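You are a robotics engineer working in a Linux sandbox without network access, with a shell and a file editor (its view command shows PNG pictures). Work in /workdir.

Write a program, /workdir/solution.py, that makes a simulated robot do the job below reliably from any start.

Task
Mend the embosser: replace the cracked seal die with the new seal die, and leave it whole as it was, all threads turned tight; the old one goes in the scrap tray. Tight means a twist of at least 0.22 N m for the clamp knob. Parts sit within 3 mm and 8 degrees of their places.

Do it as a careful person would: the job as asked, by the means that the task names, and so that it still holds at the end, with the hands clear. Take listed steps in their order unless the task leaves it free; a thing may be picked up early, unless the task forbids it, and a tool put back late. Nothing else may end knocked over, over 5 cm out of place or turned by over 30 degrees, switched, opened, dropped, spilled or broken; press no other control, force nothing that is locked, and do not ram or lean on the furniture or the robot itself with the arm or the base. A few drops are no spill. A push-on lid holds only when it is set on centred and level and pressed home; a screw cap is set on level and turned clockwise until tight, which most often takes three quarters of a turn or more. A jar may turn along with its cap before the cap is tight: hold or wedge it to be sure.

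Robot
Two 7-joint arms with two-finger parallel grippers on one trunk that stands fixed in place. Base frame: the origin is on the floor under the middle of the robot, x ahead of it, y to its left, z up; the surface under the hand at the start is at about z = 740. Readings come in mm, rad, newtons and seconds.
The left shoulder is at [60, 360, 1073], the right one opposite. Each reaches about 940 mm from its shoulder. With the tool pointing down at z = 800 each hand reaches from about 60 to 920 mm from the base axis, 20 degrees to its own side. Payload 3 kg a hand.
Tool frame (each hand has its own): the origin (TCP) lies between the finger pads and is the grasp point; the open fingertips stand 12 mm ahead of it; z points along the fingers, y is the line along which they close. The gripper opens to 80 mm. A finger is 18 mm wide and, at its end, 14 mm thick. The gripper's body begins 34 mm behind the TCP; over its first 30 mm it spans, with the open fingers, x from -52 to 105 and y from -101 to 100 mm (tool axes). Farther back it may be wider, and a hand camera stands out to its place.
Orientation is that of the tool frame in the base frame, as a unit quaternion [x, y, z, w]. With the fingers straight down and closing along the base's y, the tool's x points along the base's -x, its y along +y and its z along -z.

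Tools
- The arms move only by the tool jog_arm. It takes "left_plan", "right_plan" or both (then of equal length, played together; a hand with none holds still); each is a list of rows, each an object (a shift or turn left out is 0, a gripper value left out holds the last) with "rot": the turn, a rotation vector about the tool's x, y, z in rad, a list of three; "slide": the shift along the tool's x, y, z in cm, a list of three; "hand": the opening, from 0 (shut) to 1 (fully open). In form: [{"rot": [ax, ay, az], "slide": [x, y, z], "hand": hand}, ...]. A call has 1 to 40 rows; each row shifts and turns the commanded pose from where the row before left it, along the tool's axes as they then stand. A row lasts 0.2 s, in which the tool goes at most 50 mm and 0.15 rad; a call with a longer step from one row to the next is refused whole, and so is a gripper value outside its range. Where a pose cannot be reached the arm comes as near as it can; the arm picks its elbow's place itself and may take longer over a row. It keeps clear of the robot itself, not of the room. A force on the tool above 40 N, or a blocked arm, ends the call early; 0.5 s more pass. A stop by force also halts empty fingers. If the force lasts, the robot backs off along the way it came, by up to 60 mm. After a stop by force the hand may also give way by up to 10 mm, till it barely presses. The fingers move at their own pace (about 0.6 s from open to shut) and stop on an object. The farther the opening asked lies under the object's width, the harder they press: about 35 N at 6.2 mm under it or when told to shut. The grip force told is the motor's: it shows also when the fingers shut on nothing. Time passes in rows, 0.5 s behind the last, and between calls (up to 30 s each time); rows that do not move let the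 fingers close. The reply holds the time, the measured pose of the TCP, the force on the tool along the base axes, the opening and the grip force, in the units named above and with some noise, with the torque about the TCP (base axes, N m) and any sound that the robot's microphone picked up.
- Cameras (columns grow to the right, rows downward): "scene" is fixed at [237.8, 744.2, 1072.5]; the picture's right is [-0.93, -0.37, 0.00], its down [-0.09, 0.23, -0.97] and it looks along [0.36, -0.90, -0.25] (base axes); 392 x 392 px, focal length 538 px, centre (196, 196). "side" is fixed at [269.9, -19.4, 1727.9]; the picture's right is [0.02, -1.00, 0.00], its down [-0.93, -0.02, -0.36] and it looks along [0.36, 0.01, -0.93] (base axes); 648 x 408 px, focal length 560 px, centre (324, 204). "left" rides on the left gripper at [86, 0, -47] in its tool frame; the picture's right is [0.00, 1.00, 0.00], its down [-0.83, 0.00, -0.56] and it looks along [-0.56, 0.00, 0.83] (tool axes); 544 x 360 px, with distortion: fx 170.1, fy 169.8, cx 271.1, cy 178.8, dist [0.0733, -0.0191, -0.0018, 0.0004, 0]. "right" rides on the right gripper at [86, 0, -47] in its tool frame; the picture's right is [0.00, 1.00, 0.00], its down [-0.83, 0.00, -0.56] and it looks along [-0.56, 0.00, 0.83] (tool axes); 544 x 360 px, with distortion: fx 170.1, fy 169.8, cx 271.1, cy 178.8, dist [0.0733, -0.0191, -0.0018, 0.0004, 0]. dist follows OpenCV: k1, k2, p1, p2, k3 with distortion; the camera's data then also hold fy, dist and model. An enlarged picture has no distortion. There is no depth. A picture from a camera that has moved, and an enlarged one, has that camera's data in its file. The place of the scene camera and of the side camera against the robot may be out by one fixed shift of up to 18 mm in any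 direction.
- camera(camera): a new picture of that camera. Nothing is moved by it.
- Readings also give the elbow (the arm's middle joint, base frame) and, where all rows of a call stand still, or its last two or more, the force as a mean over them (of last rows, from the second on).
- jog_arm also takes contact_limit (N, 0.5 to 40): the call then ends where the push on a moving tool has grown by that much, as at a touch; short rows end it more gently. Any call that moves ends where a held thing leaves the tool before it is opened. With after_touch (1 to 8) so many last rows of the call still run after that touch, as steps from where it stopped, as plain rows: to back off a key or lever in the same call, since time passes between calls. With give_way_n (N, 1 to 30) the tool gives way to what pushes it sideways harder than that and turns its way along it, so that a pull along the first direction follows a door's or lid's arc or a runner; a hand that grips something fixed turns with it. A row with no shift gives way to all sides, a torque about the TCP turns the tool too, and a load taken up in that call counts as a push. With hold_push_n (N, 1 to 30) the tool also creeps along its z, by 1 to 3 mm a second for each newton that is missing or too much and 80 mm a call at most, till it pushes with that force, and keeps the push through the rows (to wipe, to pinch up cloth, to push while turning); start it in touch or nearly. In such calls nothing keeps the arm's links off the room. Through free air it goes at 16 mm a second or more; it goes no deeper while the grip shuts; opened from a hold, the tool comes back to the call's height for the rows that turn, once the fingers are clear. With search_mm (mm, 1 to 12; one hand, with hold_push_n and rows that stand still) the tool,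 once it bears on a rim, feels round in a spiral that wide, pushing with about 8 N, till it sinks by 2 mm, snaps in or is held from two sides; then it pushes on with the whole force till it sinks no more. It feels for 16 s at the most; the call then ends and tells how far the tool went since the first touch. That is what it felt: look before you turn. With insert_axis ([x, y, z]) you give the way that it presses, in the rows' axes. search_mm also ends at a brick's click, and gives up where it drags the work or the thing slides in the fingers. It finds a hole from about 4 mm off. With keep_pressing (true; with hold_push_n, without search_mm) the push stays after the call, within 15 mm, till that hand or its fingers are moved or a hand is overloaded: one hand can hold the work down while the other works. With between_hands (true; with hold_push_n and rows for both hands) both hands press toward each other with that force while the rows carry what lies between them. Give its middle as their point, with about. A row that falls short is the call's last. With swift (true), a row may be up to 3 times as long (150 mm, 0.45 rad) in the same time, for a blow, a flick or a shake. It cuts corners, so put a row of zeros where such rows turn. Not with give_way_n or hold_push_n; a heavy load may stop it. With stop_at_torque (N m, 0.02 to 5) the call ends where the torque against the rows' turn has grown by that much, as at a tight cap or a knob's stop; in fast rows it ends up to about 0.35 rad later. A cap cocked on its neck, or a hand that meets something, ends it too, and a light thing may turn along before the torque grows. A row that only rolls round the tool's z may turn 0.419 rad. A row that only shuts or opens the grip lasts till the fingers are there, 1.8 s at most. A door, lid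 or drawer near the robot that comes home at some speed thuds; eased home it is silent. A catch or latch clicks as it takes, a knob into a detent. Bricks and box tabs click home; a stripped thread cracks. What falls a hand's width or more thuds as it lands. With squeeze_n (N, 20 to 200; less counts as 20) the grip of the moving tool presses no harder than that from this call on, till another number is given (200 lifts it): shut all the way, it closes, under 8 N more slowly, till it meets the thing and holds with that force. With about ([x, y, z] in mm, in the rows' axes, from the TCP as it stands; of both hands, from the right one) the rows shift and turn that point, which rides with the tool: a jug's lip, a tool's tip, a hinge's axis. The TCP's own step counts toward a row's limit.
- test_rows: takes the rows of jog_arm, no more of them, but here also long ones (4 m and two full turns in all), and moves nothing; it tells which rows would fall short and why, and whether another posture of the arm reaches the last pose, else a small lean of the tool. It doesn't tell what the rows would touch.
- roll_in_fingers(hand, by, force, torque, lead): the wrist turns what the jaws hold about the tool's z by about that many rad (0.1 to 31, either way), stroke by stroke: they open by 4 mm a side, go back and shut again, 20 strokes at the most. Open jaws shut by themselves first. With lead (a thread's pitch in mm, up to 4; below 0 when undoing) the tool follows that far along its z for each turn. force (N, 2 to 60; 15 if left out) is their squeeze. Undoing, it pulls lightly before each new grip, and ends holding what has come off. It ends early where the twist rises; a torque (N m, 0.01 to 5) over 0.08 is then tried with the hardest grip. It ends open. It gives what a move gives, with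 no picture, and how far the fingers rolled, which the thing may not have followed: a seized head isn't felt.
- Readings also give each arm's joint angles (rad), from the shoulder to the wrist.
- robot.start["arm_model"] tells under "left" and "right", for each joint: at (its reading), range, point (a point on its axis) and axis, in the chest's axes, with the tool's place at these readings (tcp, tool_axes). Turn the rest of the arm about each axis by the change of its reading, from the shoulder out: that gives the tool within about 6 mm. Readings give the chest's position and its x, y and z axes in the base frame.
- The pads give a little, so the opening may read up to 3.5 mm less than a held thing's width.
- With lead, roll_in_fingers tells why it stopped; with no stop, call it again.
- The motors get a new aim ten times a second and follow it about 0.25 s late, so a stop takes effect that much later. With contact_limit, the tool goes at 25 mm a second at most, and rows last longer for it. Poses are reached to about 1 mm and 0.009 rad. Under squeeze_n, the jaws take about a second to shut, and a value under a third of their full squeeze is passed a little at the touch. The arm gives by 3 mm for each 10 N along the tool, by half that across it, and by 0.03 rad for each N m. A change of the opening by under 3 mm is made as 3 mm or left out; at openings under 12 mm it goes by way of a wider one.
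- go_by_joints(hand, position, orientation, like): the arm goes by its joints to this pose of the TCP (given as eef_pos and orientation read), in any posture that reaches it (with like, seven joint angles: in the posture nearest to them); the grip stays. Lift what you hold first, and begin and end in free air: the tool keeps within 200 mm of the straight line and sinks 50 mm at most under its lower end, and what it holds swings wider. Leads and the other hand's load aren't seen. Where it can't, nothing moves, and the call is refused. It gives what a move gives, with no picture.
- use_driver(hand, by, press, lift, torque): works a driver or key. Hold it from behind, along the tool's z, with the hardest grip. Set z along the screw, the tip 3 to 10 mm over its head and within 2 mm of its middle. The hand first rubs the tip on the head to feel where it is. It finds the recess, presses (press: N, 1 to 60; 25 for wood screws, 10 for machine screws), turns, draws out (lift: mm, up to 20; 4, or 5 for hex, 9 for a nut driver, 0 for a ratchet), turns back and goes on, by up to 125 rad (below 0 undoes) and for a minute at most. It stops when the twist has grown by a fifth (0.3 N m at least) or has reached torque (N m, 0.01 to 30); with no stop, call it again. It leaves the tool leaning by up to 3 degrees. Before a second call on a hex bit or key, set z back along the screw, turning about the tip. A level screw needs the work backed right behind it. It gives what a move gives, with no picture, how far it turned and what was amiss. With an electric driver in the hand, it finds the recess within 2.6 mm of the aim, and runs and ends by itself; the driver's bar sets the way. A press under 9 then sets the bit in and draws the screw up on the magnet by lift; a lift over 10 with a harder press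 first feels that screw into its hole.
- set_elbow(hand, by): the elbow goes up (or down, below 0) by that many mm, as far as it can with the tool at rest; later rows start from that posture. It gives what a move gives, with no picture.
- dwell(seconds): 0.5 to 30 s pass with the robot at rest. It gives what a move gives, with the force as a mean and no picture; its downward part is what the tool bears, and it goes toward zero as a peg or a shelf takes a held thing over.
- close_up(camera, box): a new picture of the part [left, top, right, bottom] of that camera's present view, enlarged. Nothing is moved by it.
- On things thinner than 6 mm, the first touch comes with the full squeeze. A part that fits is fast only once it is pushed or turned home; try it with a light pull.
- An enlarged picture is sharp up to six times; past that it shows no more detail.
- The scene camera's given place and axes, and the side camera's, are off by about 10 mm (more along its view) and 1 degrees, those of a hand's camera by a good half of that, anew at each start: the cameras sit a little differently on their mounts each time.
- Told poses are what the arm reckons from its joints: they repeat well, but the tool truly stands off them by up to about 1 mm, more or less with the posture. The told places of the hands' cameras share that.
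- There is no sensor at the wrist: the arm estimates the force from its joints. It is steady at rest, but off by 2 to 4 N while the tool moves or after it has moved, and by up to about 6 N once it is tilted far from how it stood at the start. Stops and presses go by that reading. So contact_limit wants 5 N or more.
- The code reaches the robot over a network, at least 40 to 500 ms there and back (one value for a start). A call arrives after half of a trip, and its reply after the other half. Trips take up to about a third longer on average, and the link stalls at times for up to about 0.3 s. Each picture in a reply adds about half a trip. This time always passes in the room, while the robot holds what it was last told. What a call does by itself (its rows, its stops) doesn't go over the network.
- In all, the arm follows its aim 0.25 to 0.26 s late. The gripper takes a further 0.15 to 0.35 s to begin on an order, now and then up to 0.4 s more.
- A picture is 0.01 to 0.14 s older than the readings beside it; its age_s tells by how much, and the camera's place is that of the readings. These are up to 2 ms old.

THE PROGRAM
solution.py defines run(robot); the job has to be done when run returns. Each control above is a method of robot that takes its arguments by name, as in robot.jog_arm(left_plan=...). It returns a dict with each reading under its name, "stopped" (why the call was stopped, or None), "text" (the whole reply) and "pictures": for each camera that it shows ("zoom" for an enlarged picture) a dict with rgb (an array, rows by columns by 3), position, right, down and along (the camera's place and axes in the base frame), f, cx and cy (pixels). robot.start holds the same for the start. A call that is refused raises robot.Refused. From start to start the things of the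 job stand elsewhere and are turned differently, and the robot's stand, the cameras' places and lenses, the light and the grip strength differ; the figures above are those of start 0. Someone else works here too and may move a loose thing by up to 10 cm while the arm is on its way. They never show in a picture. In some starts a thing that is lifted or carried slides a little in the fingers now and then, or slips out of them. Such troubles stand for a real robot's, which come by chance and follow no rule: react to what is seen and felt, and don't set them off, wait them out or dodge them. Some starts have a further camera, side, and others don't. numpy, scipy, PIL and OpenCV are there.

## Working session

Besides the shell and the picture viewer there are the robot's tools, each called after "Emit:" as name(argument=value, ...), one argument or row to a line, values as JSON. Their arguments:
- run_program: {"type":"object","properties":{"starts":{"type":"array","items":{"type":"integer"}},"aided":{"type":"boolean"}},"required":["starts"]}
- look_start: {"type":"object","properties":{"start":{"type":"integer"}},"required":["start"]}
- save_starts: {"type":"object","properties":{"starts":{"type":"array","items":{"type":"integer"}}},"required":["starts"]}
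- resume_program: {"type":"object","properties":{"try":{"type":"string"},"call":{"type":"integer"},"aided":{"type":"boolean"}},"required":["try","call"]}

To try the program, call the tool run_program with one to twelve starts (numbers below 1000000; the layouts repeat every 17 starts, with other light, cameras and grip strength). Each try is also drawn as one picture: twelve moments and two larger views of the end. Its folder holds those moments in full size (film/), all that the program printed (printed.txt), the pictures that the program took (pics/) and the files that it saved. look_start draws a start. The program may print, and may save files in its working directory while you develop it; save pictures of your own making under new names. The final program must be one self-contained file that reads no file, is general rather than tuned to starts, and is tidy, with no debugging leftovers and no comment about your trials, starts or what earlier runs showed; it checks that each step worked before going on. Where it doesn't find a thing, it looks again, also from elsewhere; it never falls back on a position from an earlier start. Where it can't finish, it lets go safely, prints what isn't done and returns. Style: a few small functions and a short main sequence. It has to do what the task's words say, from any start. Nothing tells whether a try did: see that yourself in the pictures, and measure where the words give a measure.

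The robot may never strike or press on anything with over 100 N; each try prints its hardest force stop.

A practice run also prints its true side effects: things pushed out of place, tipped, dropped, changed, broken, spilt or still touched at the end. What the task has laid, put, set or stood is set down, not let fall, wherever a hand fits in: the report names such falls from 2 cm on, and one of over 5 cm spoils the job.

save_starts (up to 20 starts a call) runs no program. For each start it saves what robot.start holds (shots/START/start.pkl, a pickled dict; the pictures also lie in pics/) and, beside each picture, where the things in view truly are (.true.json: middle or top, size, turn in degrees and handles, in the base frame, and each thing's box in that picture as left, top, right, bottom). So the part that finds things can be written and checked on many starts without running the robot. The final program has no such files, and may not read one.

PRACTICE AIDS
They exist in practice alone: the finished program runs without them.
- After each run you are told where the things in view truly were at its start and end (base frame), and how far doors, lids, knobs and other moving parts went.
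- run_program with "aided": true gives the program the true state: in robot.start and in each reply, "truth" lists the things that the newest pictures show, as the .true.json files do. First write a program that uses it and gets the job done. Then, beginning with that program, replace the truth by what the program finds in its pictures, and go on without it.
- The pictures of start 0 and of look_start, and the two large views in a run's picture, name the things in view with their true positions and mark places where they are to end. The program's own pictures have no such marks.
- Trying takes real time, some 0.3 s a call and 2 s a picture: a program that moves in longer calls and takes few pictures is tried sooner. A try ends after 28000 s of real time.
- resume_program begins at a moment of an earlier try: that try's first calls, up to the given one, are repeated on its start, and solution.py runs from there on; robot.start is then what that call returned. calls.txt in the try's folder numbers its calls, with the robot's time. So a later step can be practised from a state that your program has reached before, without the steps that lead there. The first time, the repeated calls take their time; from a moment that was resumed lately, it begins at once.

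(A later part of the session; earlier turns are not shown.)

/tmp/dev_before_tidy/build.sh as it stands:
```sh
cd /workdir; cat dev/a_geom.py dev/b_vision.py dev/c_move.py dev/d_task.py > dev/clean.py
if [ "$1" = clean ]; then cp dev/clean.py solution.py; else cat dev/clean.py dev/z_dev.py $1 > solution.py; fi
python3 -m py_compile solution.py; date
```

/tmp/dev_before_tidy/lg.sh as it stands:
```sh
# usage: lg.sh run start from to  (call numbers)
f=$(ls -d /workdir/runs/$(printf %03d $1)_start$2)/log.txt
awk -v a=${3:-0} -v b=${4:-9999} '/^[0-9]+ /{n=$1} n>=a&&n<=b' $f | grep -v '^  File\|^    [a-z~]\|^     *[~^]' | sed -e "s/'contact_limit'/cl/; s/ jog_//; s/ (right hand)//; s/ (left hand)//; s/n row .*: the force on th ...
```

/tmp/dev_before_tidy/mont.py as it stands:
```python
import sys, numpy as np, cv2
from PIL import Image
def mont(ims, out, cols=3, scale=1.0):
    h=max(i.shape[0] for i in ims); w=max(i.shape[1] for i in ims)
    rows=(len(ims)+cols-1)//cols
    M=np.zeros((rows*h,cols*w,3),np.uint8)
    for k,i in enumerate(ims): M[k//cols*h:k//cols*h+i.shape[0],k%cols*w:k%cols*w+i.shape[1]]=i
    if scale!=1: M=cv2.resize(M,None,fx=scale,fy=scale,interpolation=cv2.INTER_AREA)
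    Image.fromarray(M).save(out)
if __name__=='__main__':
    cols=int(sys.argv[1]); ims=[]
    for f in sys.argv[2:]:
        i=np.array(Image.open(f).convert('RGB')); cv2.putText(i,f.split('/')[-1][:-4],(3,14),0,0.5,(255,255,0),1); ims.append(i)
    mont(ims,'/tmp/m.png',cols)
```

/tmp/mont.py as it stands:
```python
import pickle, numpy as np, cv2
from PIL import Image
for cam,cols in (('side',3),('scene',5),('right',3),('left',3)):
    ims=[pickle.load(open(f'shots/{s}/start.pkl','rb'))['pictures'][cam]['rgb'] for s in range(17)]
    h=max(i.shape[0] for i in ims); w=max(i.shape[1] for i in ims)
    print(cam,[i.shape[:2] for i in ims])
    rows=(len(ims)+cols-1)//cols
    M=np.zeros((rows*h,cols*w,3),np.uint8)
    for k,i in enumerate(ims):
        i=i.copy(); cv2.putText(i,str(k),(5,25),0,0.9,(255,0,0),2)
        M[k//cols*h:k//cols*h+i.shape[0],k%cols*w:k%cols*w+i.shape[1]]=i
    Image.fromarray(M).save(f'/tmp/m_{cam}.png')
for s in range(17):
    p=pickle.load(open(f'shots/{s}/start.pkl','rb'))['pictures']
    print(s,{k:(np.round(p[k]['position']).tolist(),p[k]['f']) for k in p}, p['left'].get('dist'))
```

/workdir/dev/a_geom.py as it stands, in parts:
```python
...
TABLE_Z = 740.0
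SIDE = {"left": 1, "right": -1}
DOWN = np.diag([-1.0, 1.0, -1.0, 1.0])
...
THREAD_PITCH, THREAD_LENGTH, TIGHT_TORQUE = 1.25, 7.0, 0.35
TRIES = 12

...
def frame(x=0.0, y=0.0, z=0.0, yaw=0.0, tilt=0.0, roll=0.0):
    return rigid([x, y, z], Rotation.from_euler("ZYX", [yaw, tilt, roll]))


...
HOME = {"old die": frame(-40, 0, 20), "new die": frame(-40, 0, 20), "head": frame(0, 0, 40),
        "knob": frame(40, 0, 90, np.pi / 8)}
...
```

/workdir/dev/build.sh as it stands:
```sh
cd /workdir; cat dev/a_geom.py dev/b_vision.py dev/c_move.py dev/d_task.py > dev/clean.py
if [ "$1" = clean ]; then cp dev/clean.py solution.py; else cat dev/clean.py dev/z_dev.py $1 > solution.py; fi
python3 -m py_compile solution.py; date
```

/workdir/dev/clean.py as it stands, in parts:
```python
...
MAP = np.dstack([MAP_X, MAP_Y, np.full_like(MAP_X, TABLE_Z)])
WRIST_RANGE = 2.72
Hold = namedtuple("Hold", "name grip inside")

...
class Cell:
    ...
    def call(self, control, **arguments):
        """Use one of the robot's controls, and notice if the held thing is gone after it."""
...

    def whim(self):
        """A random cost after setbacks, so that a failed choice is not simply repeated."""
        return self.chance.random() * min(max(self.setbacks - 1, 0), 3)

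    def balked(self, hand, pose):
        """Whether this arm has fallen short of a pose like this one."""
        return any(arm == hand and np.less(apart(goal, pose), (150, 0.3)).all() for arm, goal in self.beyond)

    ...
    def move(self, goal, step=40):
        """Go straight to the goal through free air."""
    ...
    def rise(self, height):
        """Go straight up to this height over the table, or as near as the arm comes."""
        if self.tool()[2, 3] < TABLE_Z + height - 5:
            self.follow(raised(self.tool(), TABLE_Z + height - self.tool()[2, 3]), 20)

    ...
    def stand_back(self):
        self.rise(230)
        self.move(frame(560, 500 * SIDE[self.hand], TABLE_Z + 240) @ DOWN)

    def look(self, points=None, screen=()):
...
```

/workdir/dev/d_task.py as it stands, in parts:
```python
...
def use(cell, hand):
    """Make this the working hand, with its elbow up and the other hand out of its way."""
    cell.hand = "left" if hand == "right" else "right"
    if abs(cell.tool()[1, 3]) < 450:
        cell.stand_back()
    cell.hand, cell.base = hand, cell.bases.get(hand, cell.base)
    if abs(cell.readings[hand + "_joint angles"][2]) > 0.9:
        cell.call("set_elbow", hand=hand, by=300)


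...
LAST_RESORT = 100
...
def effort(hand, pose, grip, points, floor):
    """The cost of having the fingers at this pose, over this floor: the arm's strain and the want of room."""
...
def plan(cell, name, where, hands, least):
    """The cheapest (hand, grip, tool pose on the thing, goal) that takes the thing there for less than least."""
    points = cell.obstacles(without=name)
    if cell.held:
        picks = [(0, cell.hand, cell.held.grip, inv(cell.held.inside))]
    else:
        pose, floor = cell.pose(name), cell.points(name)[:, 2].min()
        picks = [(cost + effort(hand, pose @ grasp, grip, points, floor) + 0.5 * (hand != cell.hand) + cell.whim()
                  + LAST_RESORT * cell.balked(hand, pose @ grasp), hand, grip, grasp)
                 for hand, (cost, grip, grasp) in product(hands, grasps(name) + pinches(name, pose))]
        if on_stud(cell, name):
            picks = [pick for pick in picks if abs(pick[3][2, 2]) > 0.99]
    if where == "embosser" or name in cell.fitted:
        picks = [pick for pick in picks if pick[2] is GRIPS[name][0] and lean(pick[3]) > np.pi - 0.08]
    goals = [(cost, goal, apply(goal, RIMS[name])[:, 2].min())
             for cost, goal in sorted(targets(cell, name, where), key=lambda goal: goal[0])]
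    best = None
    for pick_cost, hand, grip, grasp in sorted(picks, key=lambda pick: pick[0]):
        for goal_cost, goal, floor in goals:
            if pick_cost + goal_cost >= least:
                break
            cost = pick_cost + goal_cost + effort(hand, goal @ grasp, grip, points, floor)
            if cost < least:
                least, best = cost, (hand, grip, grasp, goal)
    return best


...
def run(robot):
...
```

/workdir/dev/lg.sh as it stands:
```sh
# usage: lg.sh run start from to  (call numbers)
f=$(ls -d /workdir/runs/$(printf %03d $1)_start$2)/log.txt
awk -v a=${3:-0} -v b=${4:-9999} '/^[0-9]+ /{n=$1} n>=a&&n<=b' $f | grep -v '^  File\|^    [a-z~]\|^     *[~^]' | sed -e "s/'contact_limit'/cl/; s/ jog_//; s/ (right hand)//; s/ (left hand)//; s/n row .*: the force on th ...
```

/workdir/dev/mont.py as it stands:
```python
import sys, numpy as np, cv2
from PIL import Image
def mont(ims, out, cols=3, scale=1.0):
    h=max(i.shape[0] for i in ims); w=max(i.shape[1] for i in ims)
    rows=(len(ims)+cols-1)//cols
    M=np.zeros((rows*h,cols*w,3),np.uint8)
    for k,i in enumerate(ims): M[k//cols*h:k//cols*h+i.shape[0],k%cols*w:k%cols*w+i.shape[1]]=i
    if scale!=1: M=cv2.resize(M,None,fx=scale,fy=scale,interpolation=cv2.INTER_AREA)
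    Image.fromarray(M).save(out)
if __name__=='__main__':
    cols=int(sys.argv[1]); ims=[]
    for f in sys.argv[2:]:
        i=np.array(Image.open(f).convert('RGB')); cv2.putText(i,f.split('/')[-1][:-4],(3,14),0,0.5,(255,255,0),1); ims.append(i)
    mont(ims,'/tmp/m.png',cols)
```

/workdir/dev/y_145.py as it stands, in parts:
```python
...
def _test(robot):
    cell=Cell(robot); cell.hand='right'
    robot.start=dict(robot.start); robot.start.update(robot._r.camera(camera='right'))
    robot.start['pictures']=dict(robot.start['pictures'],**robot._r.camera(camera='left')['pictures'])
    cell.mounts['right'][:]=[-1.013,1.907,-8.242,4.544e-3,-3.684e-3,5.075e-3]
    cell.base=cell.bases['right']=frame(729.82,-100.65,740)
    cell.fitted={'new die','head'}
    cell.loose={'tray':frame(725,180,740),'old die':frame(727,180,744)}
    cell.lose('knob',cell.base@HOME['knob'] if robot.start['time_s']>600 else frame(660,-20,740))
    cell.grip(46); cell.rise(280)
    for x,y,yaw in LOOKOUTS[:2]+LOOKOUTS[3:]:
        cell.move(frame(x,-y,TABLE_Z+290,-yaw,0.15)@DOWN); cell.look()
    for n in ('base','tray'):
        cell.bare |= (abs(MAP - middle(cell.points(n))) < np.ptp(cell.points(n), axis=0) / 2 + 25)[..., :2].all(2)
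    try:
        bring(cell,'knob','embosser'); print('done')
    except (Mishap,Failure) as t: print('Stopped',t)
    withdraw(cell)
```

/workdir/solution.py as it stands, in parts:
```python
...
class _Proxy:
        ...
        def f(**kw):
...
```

```bash
cd /workdir && python3 - <<'E'
def sub(f,a,b):
    s=open(f).read(); assert s.count(a)==1,(f,a,s.count(a)); open(f,'w').write(s.replace(a,b))
sub('dev/a_geom.py','TRIES = 12','TRIES = 20')
sub('dev/c_move.py','WRIST_RANGE = 2.72\n','WRIST_RANGE, EASY_POSTURE = 2.72, [0, 0, 0, 2.2, 0, 1, 0]\n')
sub('dev/c_move.py','''    def whim(self):''','''    def cramp(self):
        """How far the upper arm has turned away from its easy posture."""
        return abs(self.readings[self.hand + "_joint angles"][2])

    def whim(self):''')
sub('dev/c_move.py','''        self.rise(230)
        self.move(frame(560, 500 * SIDE[self.hand], TABLE_Z + 240) @ DOWN)
''','''        """Go to this hand's own side, and unwind the arm there if it is cramped."""
        aside = [560, 500 * SIDE[self.hand], TABLE_Z + 240]
        self.rise(230)
        self.move(frame(*aside) @ DOWN)
        if self.cramp() > 0.9:
            self.call("go_by_joints", hand=self.hand, position=aside, orientation=[0, 1, 0, 0], like=EASY_POSTURE)
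''')
sub('dev/d_task.py','''    if abs(cell.readings[hand + "_joint angles"][2]) > 0.9:
        cell.call("set_elbow", hand=hand, by=300)
''','''    if cell.cramp() > 0.9:
        cell.call("set_elbow", hand=hand, by=300)
    if cell.cramp() > 1.3:
        cell.stand_back()
''')
sub('dev/d_task.py','''            cost = pick_cost + goal_cost + effort(hand, goal @ grasp, grip, points, floor)
''','''            cost = (pick_cost + goal_cost + effort(hand, goal @ grasp, grip, points, floor)
                    + LAST_RESORT / 2 * cell.balked(hand, goal @ grasp))
''')
sub('dev/y_145.py',"cell.base@HOME['knob'] if robot.start['time_s']>600 else frame(660,-20,740)","frame(500,80,740) if robot.start['time_s']>600 else frame(660,-20,740)")
E
bash dev/build.sh dev/y_145.py; awk 'length>120' dev/clean.py; grep -n " 81[0-9]\.[0-9] s" runs/044_start145/calls.txt
```

```text
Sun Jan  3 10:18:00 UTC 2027
347:347 811.1 s jog_arm
348:348 817.3 s jog_arm
349:349 819.3 s set_elbow
```

Emit:
resume_program(
  try="043_start145",
  call=177,
  aided=true,
)

```text
start 145: the program ran to its end; ended at 884 s after 129 calls; force stops 0; side effects: none; picture: runs/046_start145/film.png
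truly, at the start (base frame, mm): seal die middle [704.0, -256.0, 748.0], turned 119.0 degrees; embosser head middle [730.0, -100.0, 806.0], turned -90.0 degrees; clamp knob middle [770.0, -100.0, 842.0], turned -90.0 degrees; cracked seal die middle [692.0, -100.0, 768.0], turned -90.0 degrees; scrap tray top [725.0, 180.0, 744.0], turned -90.0 degrees; embosser plunger middle [690.0, -100.0, 815.0], slid to -0.0 (shut 0.0, open 4.0); scrap tray middle [725.0, 180.0, 754.0], turned -90.0 degrees
truly, at the end (base frame, mm): seal die middle [693.0, -100.0, 768.0], turned -90.0 degrees; embosser head middle [730.0, -100.0, 806.0], turned -90.0 degrees; clamp knob middle [770.0, -100.0, 842.0], turned 11.0 degrees; cracked seal die middle [728.0, 179.0, 752.0], turned -121.0 degrees; scrap tray top [725.0, 180.0, 744.0], turned -90.0 degrees; scrap tray middle [725.0, 180.0, 754.0], turned -90.0 degrees
truly, parts that move: embosser plunger slides from 0 (shut) to 4 (open) mm: -0 at the start, -0 to -0 on the way, -0 at the end
done
```

Emit:
resume_program(
  try="044_start145",
  call=346,
  aided=true,
)

```text
start 145: the program ran to its end; ended at 1039 s after 43 calls; force stops 0; side effects: none; picture: runs/047_start145/film.png
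truly, at the start (base frame, mm): seal die middle [704.0, -256.0, 748.0], turned 119.0 degrees; embosser head middle [730.0, -100.0, 806.0], turned -90.0 degrees; clamp knob middle [770.0, -100.0, 842.0], turned -90.0 degrees; cracked seal die middle [692.0, -100.0, 768.0], turned -90.0 degrees; scrap tray top [725.0, 180.0, 744.0], turned -90.0 degrees; embosser plunger middle [690.0, -100.0, 815.0], slid to -0.0 (shut 0.0, open 4.0); scrap tray middle [725.0, 180.0, 754.0], turned -90.0 degrees
truly, at the end (base frame, mm): seal die middle [693.0, -100.0, 768.0], turned -90.0 degrees; embosser head middle [730.0, -100.0, 806.0], turned -90.0 degrees; clamp knob middle [770.0, -100.0, 842.0], turned -121.0 degrees; cracked seal die middle [728.0, 179.0, 752.0], turned -121.0 degrees; scrap tray top [725.0, 180.0, 744.0], turned -90.0 degrees; scrap tray middle [725.0, 180.0, 754.0], turned -90.0 degrees
truly, parts that move: embosser plunger slides from 0 (shut) to 4 (open) mm: -0 at the start, -0 to -0 on the way, -0 at the end
done
```

```bash
cd /workdir && for r in 46 47; do echo == $r; bash dev/lg.sh $r 145 0 300 200 | grep -B1 -A2 "go_b"; bash dev/lg.sh $r 145 0 300 170 | grep "seated [TF]\|rose to"; done
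```

```text
== 46
79 t647 l 13 [559.3 500.0 979.2] yaw 0 F [1.9 -0.7 -1.0] Mz -0.04 op 46.5 0.1 q 1.5 -0.2 -1.8 -0.1 
80 go_b t651 l {'position': [560 500 980.0] 'orientation': [0 1 0 0] 'like': [0 0 0 2.2 0 1 0]} [560.0 500.0 979.5] yaw 0 F [-0.2 -0.5 -1.4] Mz 0.1 op 46.5 0.0 q -0.2 0.0 -0.0 -0.3 
 route knob embosser -> table right grip w35 grasp yaw 180 lean 45 goal [504. 50. 743.] yaw -0 lean 15 0.3s
81 t652 r 1 [559.6 -500.1 981.5] yaw -0 F [-0.4 0.5 -0.9] Mz 0.34 op 45.9 0.0 q -0.1 0.0 -0.2 -0.3 
 seated True [0.88 0.88 0.88 0.89 0.72 0.88] knob at [ 768.9 -101.6 831.1] ypr [32.8 -0. -0.2] ERR [-1.1 -1.6 1.1] -0.7 off [1.74 0.18]
== 47
 seated True [0.74 0.73 0.74 0.73 0.65 0.75] knob at [ 769.5 -102.4 831.5] ypr [36.4 -0.1 0.1] ERR [-0.5 -2.4 1.5] -0.1 off [2.3 0.24]
```

```bash
cd /workdir && bash dev/lg.sh 47 145 0 300 250 | grep "spot knob\|examine [TF]\|marked\|route\|roll\|FIT"; python3 - <<'E'
import glob,subprocess
fs=[]
for r in ('045','046','047'):
    z=sorted(glob.glob(f'/workdir/runs/{r}_start145/pics/*zoom.png')); fs+=z[-2:]
subprocess.run(['python3','/workdir/dev/mont.py','2']+fs)
E
```

```text
 spot knob 35 [0.91] knob at [492.6 3.1 763.8] ypr [-150. 0. -180.] MID [492.7 3.1 751.9] lean 180 TRUE [490.0 9.0 752.0] yaw 67.0 tilt 0 (n10) 2.8s
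 spot knob 35 [0.93] knob at [492. 7.9 763.8] ypr [-165. 0. -180.] MID [492.2 7.7 751.9] lean 180 TRUE [490.0 9.0 752.0] yaw 67.0 tilt 0 (n12) 3.6s
 marked 0.000
 marked -0.265
 examine True [0.97 0.97 0.96 0.96 0.96 0.96 0.96 0.96 'of 35'] knob at [490.1 9.4 739.4] ypr [ 1.796e+02 1.000e-01 -1.000e+00] ERR [ 0.1 0.4 -0.6] 0.1 2.9s
 route knob embosser -> embosser right grip w35 grasp yaw -0 lean 0 goal [ 770. -101. 837.] yaw 22 lean 0 0.3s
 route knob embosser -> embosser right grip w35 grasp yaw -0 lean 0 goal [ 770. -101. 837.] yaw 22 lean 0 0.1s
 route knob embosser -> embosser right grip w35 grasp yaw -0 lean 0 goal [ 770. -101. 837.] yaw -0 lean 0 0.0s
 FIT knob at [770.7 -99.4 864.6] ypr [-2. -0.2 0.1] ERR [ 0.7 -0.4 -0.4] -1.5
35 roll t924 r {'by': 31 'lead': 1.25 'force': 15 'torque': 0.35} [769.9 -101.0 853.5] yaw -99 F [0.1 1.6 0.2] Mz 0.27 op 54.0 0.1 q 0.6 0.9 -0.3 1.9 ['fingers rolled: 17.453' 'strokes: 7']
36 roll t989 r {'by': 31 'lead': 1.25 'force': 15 'torque': 0.35} [770.2 -100.9 852.1] yaw -90 F [0.7 1.3 -0.9] Mz 0.08 op 54.0 0.1 q 0.5 0.9 -0.3 1.8 ['fingers rolled: 15.533' 'strokes: 6']
37 roll t1033 r {'by': 31 'lead': 1.25 'force': 15 'torque': 0.35} [770.2 -100.7 852.4] yaw 81 F [-0.3 0.2 -0.4] Mz 0.27 op 54.0 0.0 q 0.2 0.9 0.3 -1.0 the twist at the wrist rose to the torque asked for ['fingers rolled: 4.538' 'strokes: 4']
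```

View /tmp/m.png

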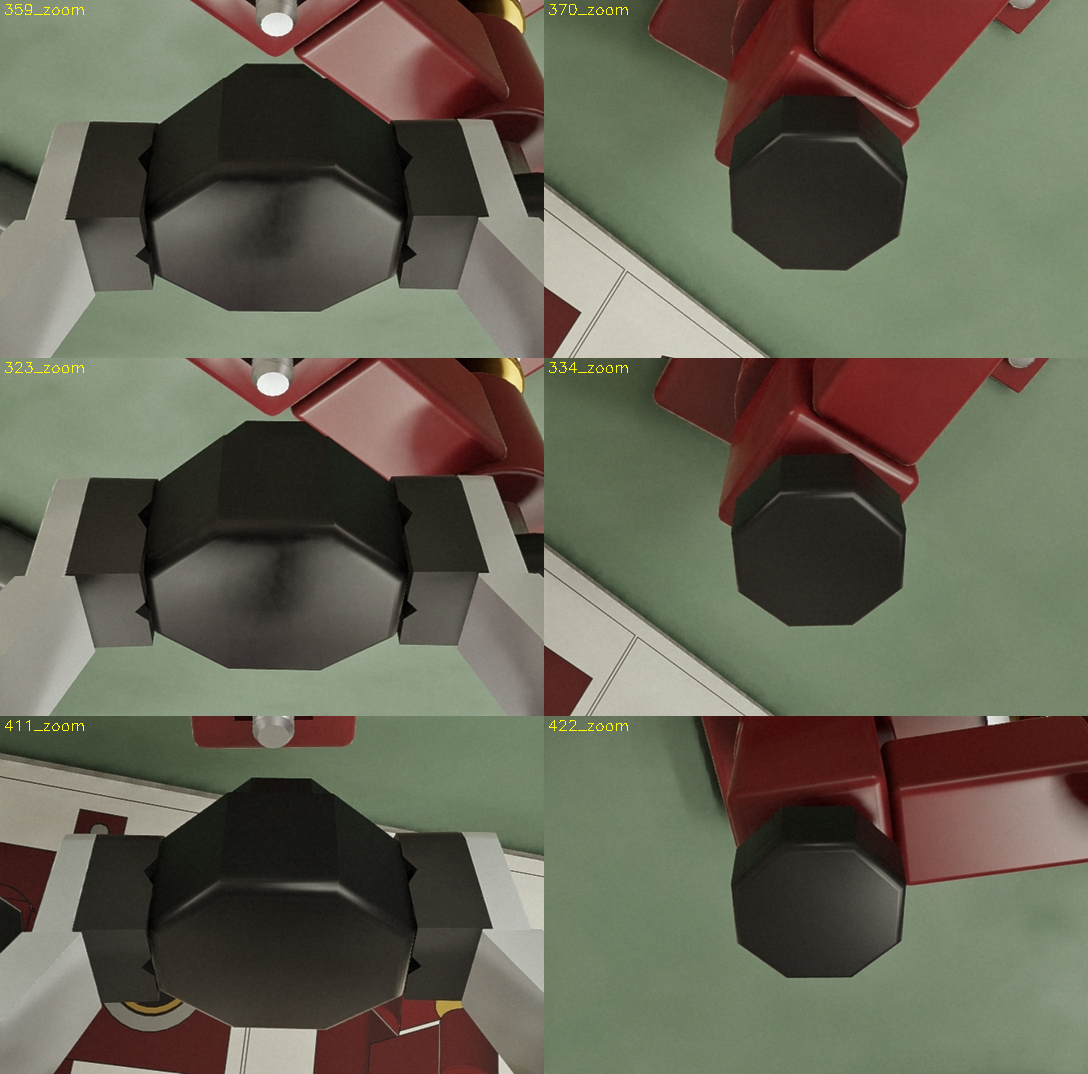

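```bash
cd /workdir && bash dev/build.sh clean && cp solution.py dev/final_048.py && awk 'length>120' solution.py; wc -l solution.py; cat > dev/ends.py <<'E'
# last enlarged picture (the seated knob) and the end scene of each try of a run
import glob,sys,cv2,numpy as np
ims=[]
for d in sorted(glob.glob(f'/workdir/runs/{int(sys.argv[1]):03d}_start*')):
    z=cv2.imread(sorted(glob.glob(d+'/pics/*zoom.png'),key=lambda f:int(f.split('/')[-1].split('_')[0]))[-1])[:,92:452]
    e=cv2.imread(sorted(glob.glob(d+'/film/*.png'))[-1])
    im=np.hstack([cv2.resize(e,(300,300),interpolation=cv2.INTER_AREA),cv2.resize(z,(300,300),interpolation=cv2.INTER_AREA)[:,50:250]])
    cv2.putText(im,d.split('start')[-1],(3,16),0,0.6,(0,255,255),2); ims.append(im)
while len(ims)%3: ims.append(ims[0]*0)
cv2.imwrite('/tmp/m.png',np.vstack([np.hstack(ims[i:i+3]) for i in range(0,len(ims),3)]))
E
```

```text
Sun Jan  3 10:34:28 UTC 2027
1174 solution.py
```

Emit:
run_program(
  starts=[148,149,150,151,152,153,154,155,156,157,158,159],
)

```text
start 148: the program ran to its end; ended at 567 s after 148 calls; force stops 0; side effects: none; picture: runs/048_start148/film.png
truly, at the start (base frame, mm): seal die middle [440.0, -74.0, 748.0], turned -60.0 degrees; embosser head middle [580.0, -150.0, 806.0], turned -90.0 degrees; clamp knob middle [620.0, -150.0, 842.0], turned -90.0 degrees; cracked seal die middle [542.0, -150.0, 768.0], turned -90.0 degrees; scrap tray top [575.0, 130.0, 744.0], turned -90.0 degrees; embosser plunger middle [540.0, -150.0, 815.0], slid to -0.0 (shut 0.0, open 4.0); scrap tray middle [575.0, 130.0, 754.0], turned -90.0 degrees; leaflet middle [889.0, -42.0, 873.0], turned -69.0 degrees
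truly, at the end (base frame, mm): seal die middle [543.0, -149.0, 768.0], turned -90.0 degrees; embosser head middle [580.0, -150.0, 806.0], turned -90.0 degrees; clamp knob middle [620.0, -150.0, 842.0], turned -168.0 degrees; cracked seal die middle [572.0, 129.0, 752.0], turned 121.0 degrees; scrap tray top [575.0, 130.0, 744.0], turned -90.0 degrees; embosser plunger middle [540.0, -150.0, 815.0], slid to -0.0 (shut 0.0, open 4.0); scrap tray middle [575.0, 130.0, 754.0], turned -90.0 degrees
truly, parts that move: embosser plunger slides from 0 (shut) to 4 (open) mm: -0 at the start, -0 to -0 on the way, -0 at the end
Trying again: the head slipped out of the fingers
The embosser is mended.

start 149: the program ran to its end; ended at 722 s after 229 calls; force stops 1, the hardest at 46 N; side effects: none; picture: runs/048_start149/film.png
truly, at the start (base frame, mm): seal die middle [722.0, -228.0, 748.0], turned 6.0 degrees; embosser head middle [680.0, -50.0, 806.0], turned -90.0 degrees; clamp knob middle [720.0, -50.0, 842.0], turned -90.0 degrees; cracked seal die middle [642.0, -50.0, 768.0], turned -90.0 degrees; scrap tray top [675.0, 230.0, 744.0], turned -90.0 degrees; scrap tray middle [675.0, 230.0, 754.0], turned -90.0 degrees; embosser plunger middle [640.0, -50.0, 815.0], slid to -0.0 (shut 0.0, open 4.0)
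truly, at the end (base frame, mm): seal die middle [643.0, -50.0, 768.0], turned -89.0 degrees; embosser head middle [680.0, -50.0, 806.0], turned -91.0 degrees; clamp knob middle [720.0, -50.0, 842.0], turned 13.0 degrees; cracked seal die middle [674.0, 229.0, 752.0], turned 119.0 degrees; scrap tray top [675.0, 230.0, 744.0], turned -90.0 degrees; scrap tray middle [675.0, 230.0, 754.0], turned -90.0 degrees
truly, parts that move: embosser plunger slides from 0 (shut) to 4 (open) mm: -0 at the start, -0 to -0 on the way, -0 at the end
Trying again: the head slipped out of the fingers
Trying again: the head has been moved
Trying again: the knob did not go into its place
Trying again: the arm met something on its way
The embosser is mended.

start 150: the program ran to its end; ended at 1450 s after 558 calls; force stops 0; side effects: none; picture: runs/048_start150/film.png
truly, at the start (base frame, mm): seal die middle [517.0, -133.0, 748.0], turned 104.0 degrees; embosser head middle [630.0, 0.0, 806.0], turned -90.0 degrees; clamp knob middle [670.0, 0.0, 842.0], turned -90.0 degrees; cracked seal die middle [592.0, 0.0, 768.0], turned -90.0 degrees; scrap tray top [625.0, 280.0, 744.0], turned -90.0 degrees; embosser plunger middle [590.0, 0.0, 815.0], slid to -0.0 (shut 0.0, open 4.0); scrap tray middle [625.0, 280.0, 754.0], turned -90.0 degrees; leaflet middle [859.0, 22.0, 873.0], turned -81.0 degrees
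truly, at the end (base frame, mm): seal die middle [593.0, 0.0, 768.0], turned -94.0 degrees; embosser head middle [630.0, 0.0, 806.0], turned -90.0 degrees; clamp knob middle [655.0, 64.0, 758.0], turned -40.0 degrees; cracked seal die middle [628.0, 279.0, 752.0], turned -120.0 degrees; scrap tray top [625.0, 280.0, 744.0], turned -90.0 degrees; scrap tray middle [625.0, 280.0, 754.0], turned -90.0 degrees
truly, parts that move: embosser plunger slides from 0 (shut) to 4 (open) mm: -0 at the start, -0 to -0 on the way, -0 at the end
Trying again: the knob slipped out of the fingers
Trying again: the knob cannot be reached
Trying again: the knob cannot be reached
Trying again: the knob cannot be reached
Trying again: the knob could not be measured
Trying again: the knob cannot be reached
Trying again: the knob could not be measured
Trying again: the knob cannot be reached
Trying again: the knob cannot be reached
Trying again: the knob cannot be reached
Trying again: the knob cannot be reached
Trying again: the knob cannot be reached
Trying again: the knob cannot be reached
Trying again: the knob cannot be reached
Trying again: the knob cannot be reached
Trying again: the knob cannot be reached
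Trying again: the knob cannot be reached
Trying again: the knob cannot be reached
Trying again: the knob cannot be reached
Trying again: the knob cannot be reached
Stopped: the knob could not be brought to the embosser. Not done: knob to the embosser

start 151: the program ran to its end; ended at 571 s after 150 calls; force stops 0; side effects: none; picture: runs/048_start151/film.png
truly, at the start (base frame, mm): seal die middle [729.0, -302.0, 748.0], turned -66.0 degrees; embosser head middle [630.0, -50.0, 806.0], turned -90.0 degrees; clamp knob middle [670.0, -50.0, 842.0], turned -90.0 degrees; cracked seal die middle [592.0, -50.0, 768.0], turned -90.0 degrees; scrap tray top [625.0, 230.0, 744.0], turned -90.0 degrees; embosser plunger middle [590.0, -50.0, 815.0], slid to -0.0 (shut 0.0, open 4.0); scrap tray middle [625.0, 230.0, 754.0], turned -90.0 degrees; leaflet middle [882.0, 14.0, 873.0], turned -96.0 degrees
truly, at the end (base frame, mm): seal die middle [592.0, -51.0, 768.0], turned -91.0 degrees; embosser head middle [630.0, -50.0, 806.0], turned -90.0 degrees; clamp knob middle [670.0, -50.0, 842.0], turned 57.0 degrees; cracked seal die middle [627.0, 227.0, 752.0], turned -120.0 degrees; scrap tray top [625.0, 230.0, 744.0], turned -90.0 degrees; scrap tray middle [625.0, 230.0, 754.0], turned -90.0 degrees
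truly, parts that move: embosser plunger slides from 0 (shut) to 4 (open) mm: -0 at the start, -0 to -0 on the way, -0 at the end
The embosser is mended.

start 152: the program ran to its end; ended at 575 s after 144 calls; force stops 0; side effects: none; picture: runs/048_start152/film.png
truly, at the start (base frame, mm): seal die middle [546.0, -77.0, 748.0], turned 130.0 degrees; embosser head middle [630.0, 50.0, 806.0], turned -90.0 degrees; clamp knob middle [670.0, 50.0, 842.0], turned -90.0 degrees; cracked seal die middle [592.0, 50.0, 768.0], turned -90.0 degrees; scrap tray top [625.0, 330.0, 744.0], turned -90.0 degrees; embosser plunger middle [590.0, 50.0, 815.0], slid to -0.0 (shut 0.0, open 4.0); scrap tray middle [625.0, 330.0, 754.0], turned -90.0 degrees; leaflet middle [869.0, 50.0, 873.0], turned -76.0 degrees
truly, at the end (base frame, mm): seal die middle [593.0, 50.0, 768.0], turned -90.0 degrees; embosser head middle [630.0, 50.0, 806.0], turned -90.0 degrees; clamp knob middle [670.0, 50.0, 842.0], turned -167.0 degrees; cracked seal die middle [628.0, 332.0, 752.0], turned -61.0 degrees; scrap tray top [625.0, 330.0, 744.0], turned -90.0 degrees; scrap tray middle [625.0, 330.0, 754.0], turned -90.0 degrees
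truly, parts that move: embosser plunger slides from 0 (shut) to 4 (open) mm: -0 at the start, -0 to -0 on the way, -0 at the end
The embosser is mended.

start 153: the program ran to its end; ended at 564 s after 148 calls; force stops 0; side effects: none; picture: runs/048_start153/film.png
truly, at the start (base frame, mm): seal die middle [587.0, -179.0, 748.0], turned 122.0 degrees; embosser head middle [630.0, -50.0, 806.0], turned -90.0 degrees; clamp knob middle [670.0, -50.0, 842.0], turned -90.0 degrees; cracked seal die middle [592.0, -50.0, 768.0], turned -90.0 degrees; scrap tray top [625.0, 230.0, 744.0], turned -90.0 degrees; embosser plunger middle [590.0, -50.0, 815.0], slid to -0.0 (shut 0.0, open 4.0); scrap tray middle [625.0, 230.0, 754.0], turned -90.0 degrees; leaflet middle [938.0, -167.0, 873.0], turned -89.0 degrees
truly, at the end (base frame, mm): seal die middle [593.0, -51.0, 768.0], turned -91.0 degrees; embosser head middle [630.0, -50.0, 806.0], turned -90.0 degrees; clamp knob middle [670.0, -50.0, 842.0], turned -101.0 degrees; cracked seal die middle [628.0, 231.0, 752.0], turned -60.0 degrees; scrap tray top [625.0, 230.0, 744.0], turned -90.0 degrees; scrap tray middle [625.0, 230.0, 754.0], turned -90.0 degrees
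truly, parts that move: embosser plunger slides from 0 (shut) to 4 (open) mm: -0 at the start, -0 to -0 on the way, -0 at the end
The embosser is mended.

start 154: the program ran to its end; ended at 641 s after 182 calls; force stops 0; side effects: none; picture: runs/048_start154/film.png
truly, at the start (base frame, mm): seal die middle [793.0, -17.0, 748.0], turned 139.0 degrees; embosser head middle [680.0, -50.0, 806.0], turned -90.0 degrees; clamp knob middle [720.0, -50.0, 842.0], turned -90.0 degrees; cracked seal die middle [642.0, -50.0, 768.0], turned -90.0 degrees; scrap tray top [675.0, 230.0, 744.0], turned -90.0 degrees; scrap tray middle [675.0, 230.0, 754.0], turned -90.0 degrees; embosser plunger middle [640.0, -50.0, 815.0], slid to -0.0 (shut 0.0, open 4.0)
truly, at the end (base frame, mm): seal die middle [643.0, -50.0, 768.0], turned -94.0 degrees; embosser head middle [680.0, -50.0, 806.0], turned -90.0 degrees; clamp knob middle [720.0, -50.0, 842.0], turned -123.0 degrees; cracked seal die middle [678.0, 228.0, 752.0], turned -120.0 degrees; scrap tray top [675.0, 230.0, 744.0], turned -90.0 degrees; scrap tray middle [675.0, 230.0, 754.0], turned -90.0 degrees
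truly, parts that move: embosser plunger slides from 0 (shut) to 4 (open) mm: -0 at the start, -0 to -0 on the way, -0 at the end
Trying again: the head has been moved
The embosser is mended.

start 155: the program ran to its end; ended at 576 s after 137 calls; force stops 0; side effects: none; picture: runs/048_start155/film.png
truly, at the start (base frame, mm): seal die middle [666.0, 124.0, 748.0], turned 116.0 degrees; embosser head middle [730.0, 0.0, 806.0], turned -90.0 degrees; clamp knob middle [770.0, 0.0, 842.0], turned -90.0 degrees; cracked seal die middle [692.0, 0.0, 768.0], turned -90.0 degrees; scrap tray top [725.0, 280.0, 744.0], turned -90.0 degrees; embosser plunger middle [690.0, 0.0, 815.0], slid to -0.0 (shut 0.0, open 4.0); scrap tray middle [725.0, 280.0, 754.0], turned -90.0 degrees
truly, at the end (base frame, mm): seal die middle [692.0, 0.0, 768.0], turned -90.0 degrees; embosser head middle [730.0, 0.0, 806.0], turned -90.0 degrees; clamp knob middle [770.0, 0.0, 842.0], turned -122.0 degrees; cracked seal die middle [728.0, 281.0, 752.0], turned -61.0 degrees; scrap tray top [725.0, 280.0, 744.0], turned -90.0 degrees; scrap tray middle [725.0, 280.0, 754.0], turned -90.0 degrees
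truly, parts that move: embosser plunger slides from 0 (shut) to 4 (open) mm: -0 at the start, -0 to -0 on the way, -0 at the end
The embosser is mended.

start 156: the program ran to its end; ended at 589 s after 164 calls; force stops 0; side effects: none; picture: runs/048_start156/film.png
truly, at the start (base frame, mm): seal die middle [613.0, 100.0, 748.0], turned -98.0 degrees; embosser head middle [680.0, 0.0, 806.0], turned -90.0 degrees; clamp knob middle [720.0, 0.0, 842.0], turned -90.0 degrees; cracked seal die middle [642.0, 0.0, 768.0], turned -90.0 degrees; scrap tray top [675.0, 280.0, 744.0], turned -90.0 degrees; embosser plunger middle [640.0, 0.0, 815.0], slid to -0.0 (shut 0.0, open 4.0); scrap tray middle [675.0, 280.0, 754.0], turned -90.0 degrees
truly, at the end (base frame, mm): seal die middle [643.0, 0.0, 768.0], turned -90.0 degrees; embosser head middle [680.0, 0.0, 806.0], turned -90.0 degrees; clamp knob middle [720.0, 0.0, 842.0], turned 34.0 degrees; cracked seal die middle [677.0, 278.0, 752.0], turned -120.0 degrees; scrap tray top [675.0, 280.0, 744.0], turned -90.0 degrees; scrap tray middle [675.0, 280.0, 754.0], turned -90.0 degrees
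truly, parts that move: embosser plunger slides from 0 (shut) to 4 (open) mm: -0 at the start, -0 to -0 on the way, -0 at the end
Trying again: the head slipped out of the fingers
The embosser is mended.

start 157: the program ran to its end; ended at 571 s after 137 calls; force stops 0; side effects: none; picture: runs/048_start157/film.png
truly, at the start (base frame, mm): seal die middle [690.0, -242.0, 748.0], turned 44.0 degrees; embosser head middle [630.0, -150.0, 806.0], turned -90.0 degrees; clamp knob middle [670.0, -150.0, 842.0], turned -90.0 degrees; cracked seal die middle [592.0, -150.0, 768.0], turned -90.0 degrees; scrap tray top [625.0, 130.0, 744.0], turned -90.0 degrees; scrap tray middle [625.0, 130.0, 754.0], turned -90.0 degrees; embosser plunger middle [590.0, -150.0, 815.0], slid to -0.0 (shut 0.0, open 4.0)
truly, at the end (base frame, mm): seal die middle [593.0, -150.0, 768.0], turned -90.0 degrees; embosser head middle [630.0, -150.0, 806.0], turned -90.0 degrees; clamp knob middle [670.0, -150.0, 842.0], turned 12.0 degrees; cracked seal die middle [628.0, 128.0, 752.0], turned -120.0 degrees; scrap tray top [625.0, 130.0, 744.0], turned -90.0 degrees; embosser plunger middle [590.0, -150.0, 815.0], slid to -0.0 (shut 0.0, open 4.0); scrap tray middle [625.0, 130.0, 754.0], turned -90.0 degrees
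truly, parts that move: embosser plunger slides from 0 (shut) to 4 (open) mm: -0 at the start, -0 to -0 on the way, -0 at the end
The embosser is mended.

start 158: the program ran to its end; ended at 900 s after 292 calls; force stops 0; side effects: none; picture: runs/048_start158/film.png
truly, at the start (base frame, mm): seal die middle [669.0, 90.0, 748.0], turned -71.0 degrees; embosser head middle [680.0, -50.0, 806.0], turned -90.0 degrees; clamp knob middle [720.0, -50.0, 842.0], turned -90.0 degrees; cracked seal die middle [642.0, -50.0, 768.0], turned -90.0 degrees; scrap tray top [675.0, 230.0, 744.0], turned -90.0 degrees; embosser plunger middle [640.0, -50.0, 815.0], slid to -0.0 (shut 0.0, open 4.0); scrap tray middle [675.0, 230.0, 754.0], turned -90.0 degrees
truly, at the end (base frame, mm): seal die middle [643.0, -50.0, 768.0], turned -90.0 degrees; embosser head middle [680.0, -50.0, 806.0], turned -90.0 degrees; clamp knob middle [720.0, -50.0, 842.0], turned 11.0 degrees; cracked seal die middle [675.0, 227.0, 752.0], turned 120.0 degrees; scrap tray top [675.0, 230.0, 744.0], turned -90.0 degrees; scrap tray middle [675.0, 230.0, 754.0], turned -90.0 degrees
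truly, parts that move: embosser plunger slides from 0 (shut) to 4 (open) mm: -0 at the start, -0 to -0 on the way, -0 at the end
Trying again: the knob slipped out of the fingers
Trying again: the knob slipped out of the fingers
The embosser is mended.

start 159: the program ran to its end; ended at 665 s after 182 calls; force stops 0; side effects: none; picture: runs/048_start159/film.png
truly, at the start (base frame, mm): seal die middle [713.0, -168.0, 748.0], turned -12.0 degrees; embosser head middle [730.0, -50.0, 806.0], turned -90.0 degrees; clamp knob middle [770.0, -50.0, 842.0], turned -90.0 degrees; cracked seal die middle [692.0, -50.0, 768.0], turned -90.0 degrees; scrap tray top [725.0, 230.0, 744.0], turned -90.0 degrees; embosser plunger middle [690.0, -50.0, 815.0], slid to -0.0 (shut 0.0, open 4.0); scrap tray middle [725.0, 230.0, 754.0], turned -90.0 degrees
truly, at the end (base frame, mm): seal die middle [693.0, -50.0, 768.0], turned -93.0 degrees; embosser head middle [730.0, -50.0, 806.0], turned -90.0 degrees; clamp knob middle [770.0, -50.0, 842.0], turned -119.0 degrees; cracked seal die middle [728.0, 228.0, 752.0], turned -120.0 degrees; scrap tray top [725.0, 230.0, 744.0], turned -90.0 degrees; scrap tray middle [725.0, 230.0, 754.0], turned -90.0 degrees
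truly, parts that move: embosser plunger slides from 0 (shut) to 4 (open) mm: -0 at the start, -0 to -0 on the way, -0 at the end
Trying again: the new die has been moved
Trying again: the new die slipped out of the fingers
The embosser is mended.
```

```bash
cd /workdir && cmp solution.py dev/final_048.py && python3 dev/ends.py 48 && cp /tmp/m.png /tmp/ends48.png; for s in 150 149; do echo == $s; awk '$1>120 && $1<232 {printf "%s:%s:%s ", $1,$2,substr($4,1,3)} END{print ""}' runs/048_start$s/calls.txt; ls runs/048_start$s/pics | grep png | awk -F_ '$1>135 && $1<270' | sed 's/.png//' | tr '\n' ' '; echo; done
```

```text
== 150
121:387.0:jog 122:387.8:jog 123:387.9:cam 124:388.2:clo 125:389.5:jog 126:393.7:jog 127:394.6:jog 128:394.7:clo 129:395.7:jog 130:397.9:jog 131:399.7:jog 132:401.1:jog 133:402.9:jog 134:405.2:jog 135:406.7:jog 136:407.6:jog 137:408.6:jog 138:408.7:cam 139:413.7:jog 140:413.8:cam 141:421.9:jog 142:422.1:clo 143:426.1:jog 144:426.2:clo 145:430.2:jog 146:430.3:clo 147:433.1:jog 148:434.2:jog 149:434.3:cam 150:437.9:jog 151:438.0:clo 152:442.0:jog 153:442.1:clo 154:444.3:jog 155:444.4:clo 156:447.0:jog 157:448.3:jog 158:448.4:cam 159:454.1:jog 160:454.2:clo 161:458.2:jog 162:458.3:clo 163:462.3:jog 164:462.4:clo 165:465.3:jog 166:466.4:jog 167:466.5:cam 168:470.6:jog 169:472.4:jog 170:472.6:cam 171:479.1:jog 172:479.2:cam 173:482.3:jog 174:484.7:jog 175:484.8:cam 176:491.9:jog 177:492.0:cam 178:495.1:jog 179:496.9:jog 180:497.0:cam 181:504.5:jog 182:504.6:cam 183:509.9:jog 184:510.0:clo 185:513.2:jog 186:513.3:clo 187:517.9:jog 188:518.0:clo 189:521.1:jog 190:527.2:jog 191:527.3:cam 192:533.1:jog 193:535.0:jog 194:535.1:cam 195:539.5:jog 196:539.7:clo 197:542.9:jog 198:543.0:clo 199:546.8:jog 200:546.9:clo 201:550.1:jog 202:556.2:jog 203:556.3:cam 204:562.8:jog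 205:562.9:cam 206:568.2:jog 207:568.3:clo 208:572.3:jog 209:572.4:clo 210:575.4:jog 211:575.6:clo 212:578.2:jog 213:579.7:jog 214:579.8:cam 215:586.1:set 216:587.7:jog 217:593.8:jog 218:593.9:cam 219:600.5:jog 220:600.6:cam 221:603.9:jog 222:606.3:jog 223:606.5:cam 224:613.9:jog 225:614.0:cam 226:618.7:jog 227:620.4:jog 228:620.5:cam 229:627.4:jog 230:627.5:cam 231:633.5:jog 
136_zoom 140_right 141_zoom 146_zoom 156_right 158_right 161_zoom 163_zoom 165_zoom 168_right 170_zoom 172_zoom 175_zoom 178_right 180_zoom 182_zoom 184_zoom 187_right 191_right 193_right 196_right 198_right 202_right 204_right 206_zoom 208_zoom 210_zoom 214_right 217_right 219_zoom 221_zoom 223_zoom 227_right 229_right 231_zoom 233_zoom 235_zoom 238_right 243_right 245_right 248_right 250_right 254_right 256_right 258_zoom 260_zoom 262_zoom 265_right 269_right 
== 149
121:372.6:cam 122:373.3:clo 123:374.4:jog 124:379.8:jog 125:379.9:clo 126:380.8:jog 127:382.0:jog 128:383.3:set 129:384.1:jog 130:384.2:cam 131:386.7:jog 132:386.8:cam 133:387.2:clo 134:388.2:jog 135:391.6:jog 136:391.7:clo 137:393.0:jog 138:395.2:jog 139:396.2:jog 140:397.6:jog 141:398.5:jog 142:401.8:jog 143:402.6:jog 144:402.7:clo 145:403.9:jog 146:405.1:jog 147:406.3:jog 148:407.9:jog 149:408.0:clo 150:409.5:jog 151:409.6:cam 152:410.2:clo 153:411.1:jog 154:416.4:jog 155:416.5:clo 156:417.8:jog 157:420.0:jog 158:421.2:jog 159:422.6:jog 160:423.6:jog 161:426.4:jog 162:426.6:clo 163:427.7:jog 164:433.6:jog 165:434.8:jog 166:436.4:jog 167:436.5:clo 168:437.6:jog 169:439.2:jog 170:440.0:jog 171:440.1:cam 172:440.4:clo 173:441.5:jog 174:444.5:jog 175:445.3:jog 176:445.4:clo 177:446.3:jog 178:448.5:jog 179:450.2:jog 180:451.6:jog 181:453.3:jog 182:457.3:jog 183:458.1:jog 184:458.2:clo 185:459.3:jog 186:460.9:jog 187:478.1:jog 188:479.2:jog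 189:496.2:jog 190:497.3:jog 191:514.3:jog 192:515.4:jog 193:520.2:jog 194:521.3:jog 195:522.4:jog 196:525.4:jog 197:527.0:jog 198:527.1:clo 199:528.2:jog 200:529.4:jog 201:530.6:jog 202:532.2:jog 203:532.4:clo 204:534.0:jog 205:534.1:cam 206:534.4:clo 207:535.4:jog 208:537.5:jog 209:538.4:jog 210:538.5:clo 211:539.3:jog 212:541.3:jog 213:543.0:jog 214:544.4:jog 215:546.1:jog 216:548.5:jog 217:549.3:jog 218:549.4:clo 219:550.6:jog 220:552.5:jog 221:553.7:jog 222:554.5:jog 223:623.0:rol 224:687.9:rol 225:715.2:rol 226:716.8:jog 227:716.9:clo 228:718.2:jog 229:722.0:jog 
136_zoom 138_right 139_zoom 142_zoom 148_right 150_right 151_zoom 154_zoom 162_zoom 168_zoom 170_right 171_zoom 174_zoom 182_zoom 187_zoom 191_right 192_zoom 196_zoom 205_zoom 221_zoom 226_zoom 228_right 229_zoom 233_zoom 242_zoom 253_zoom 
```

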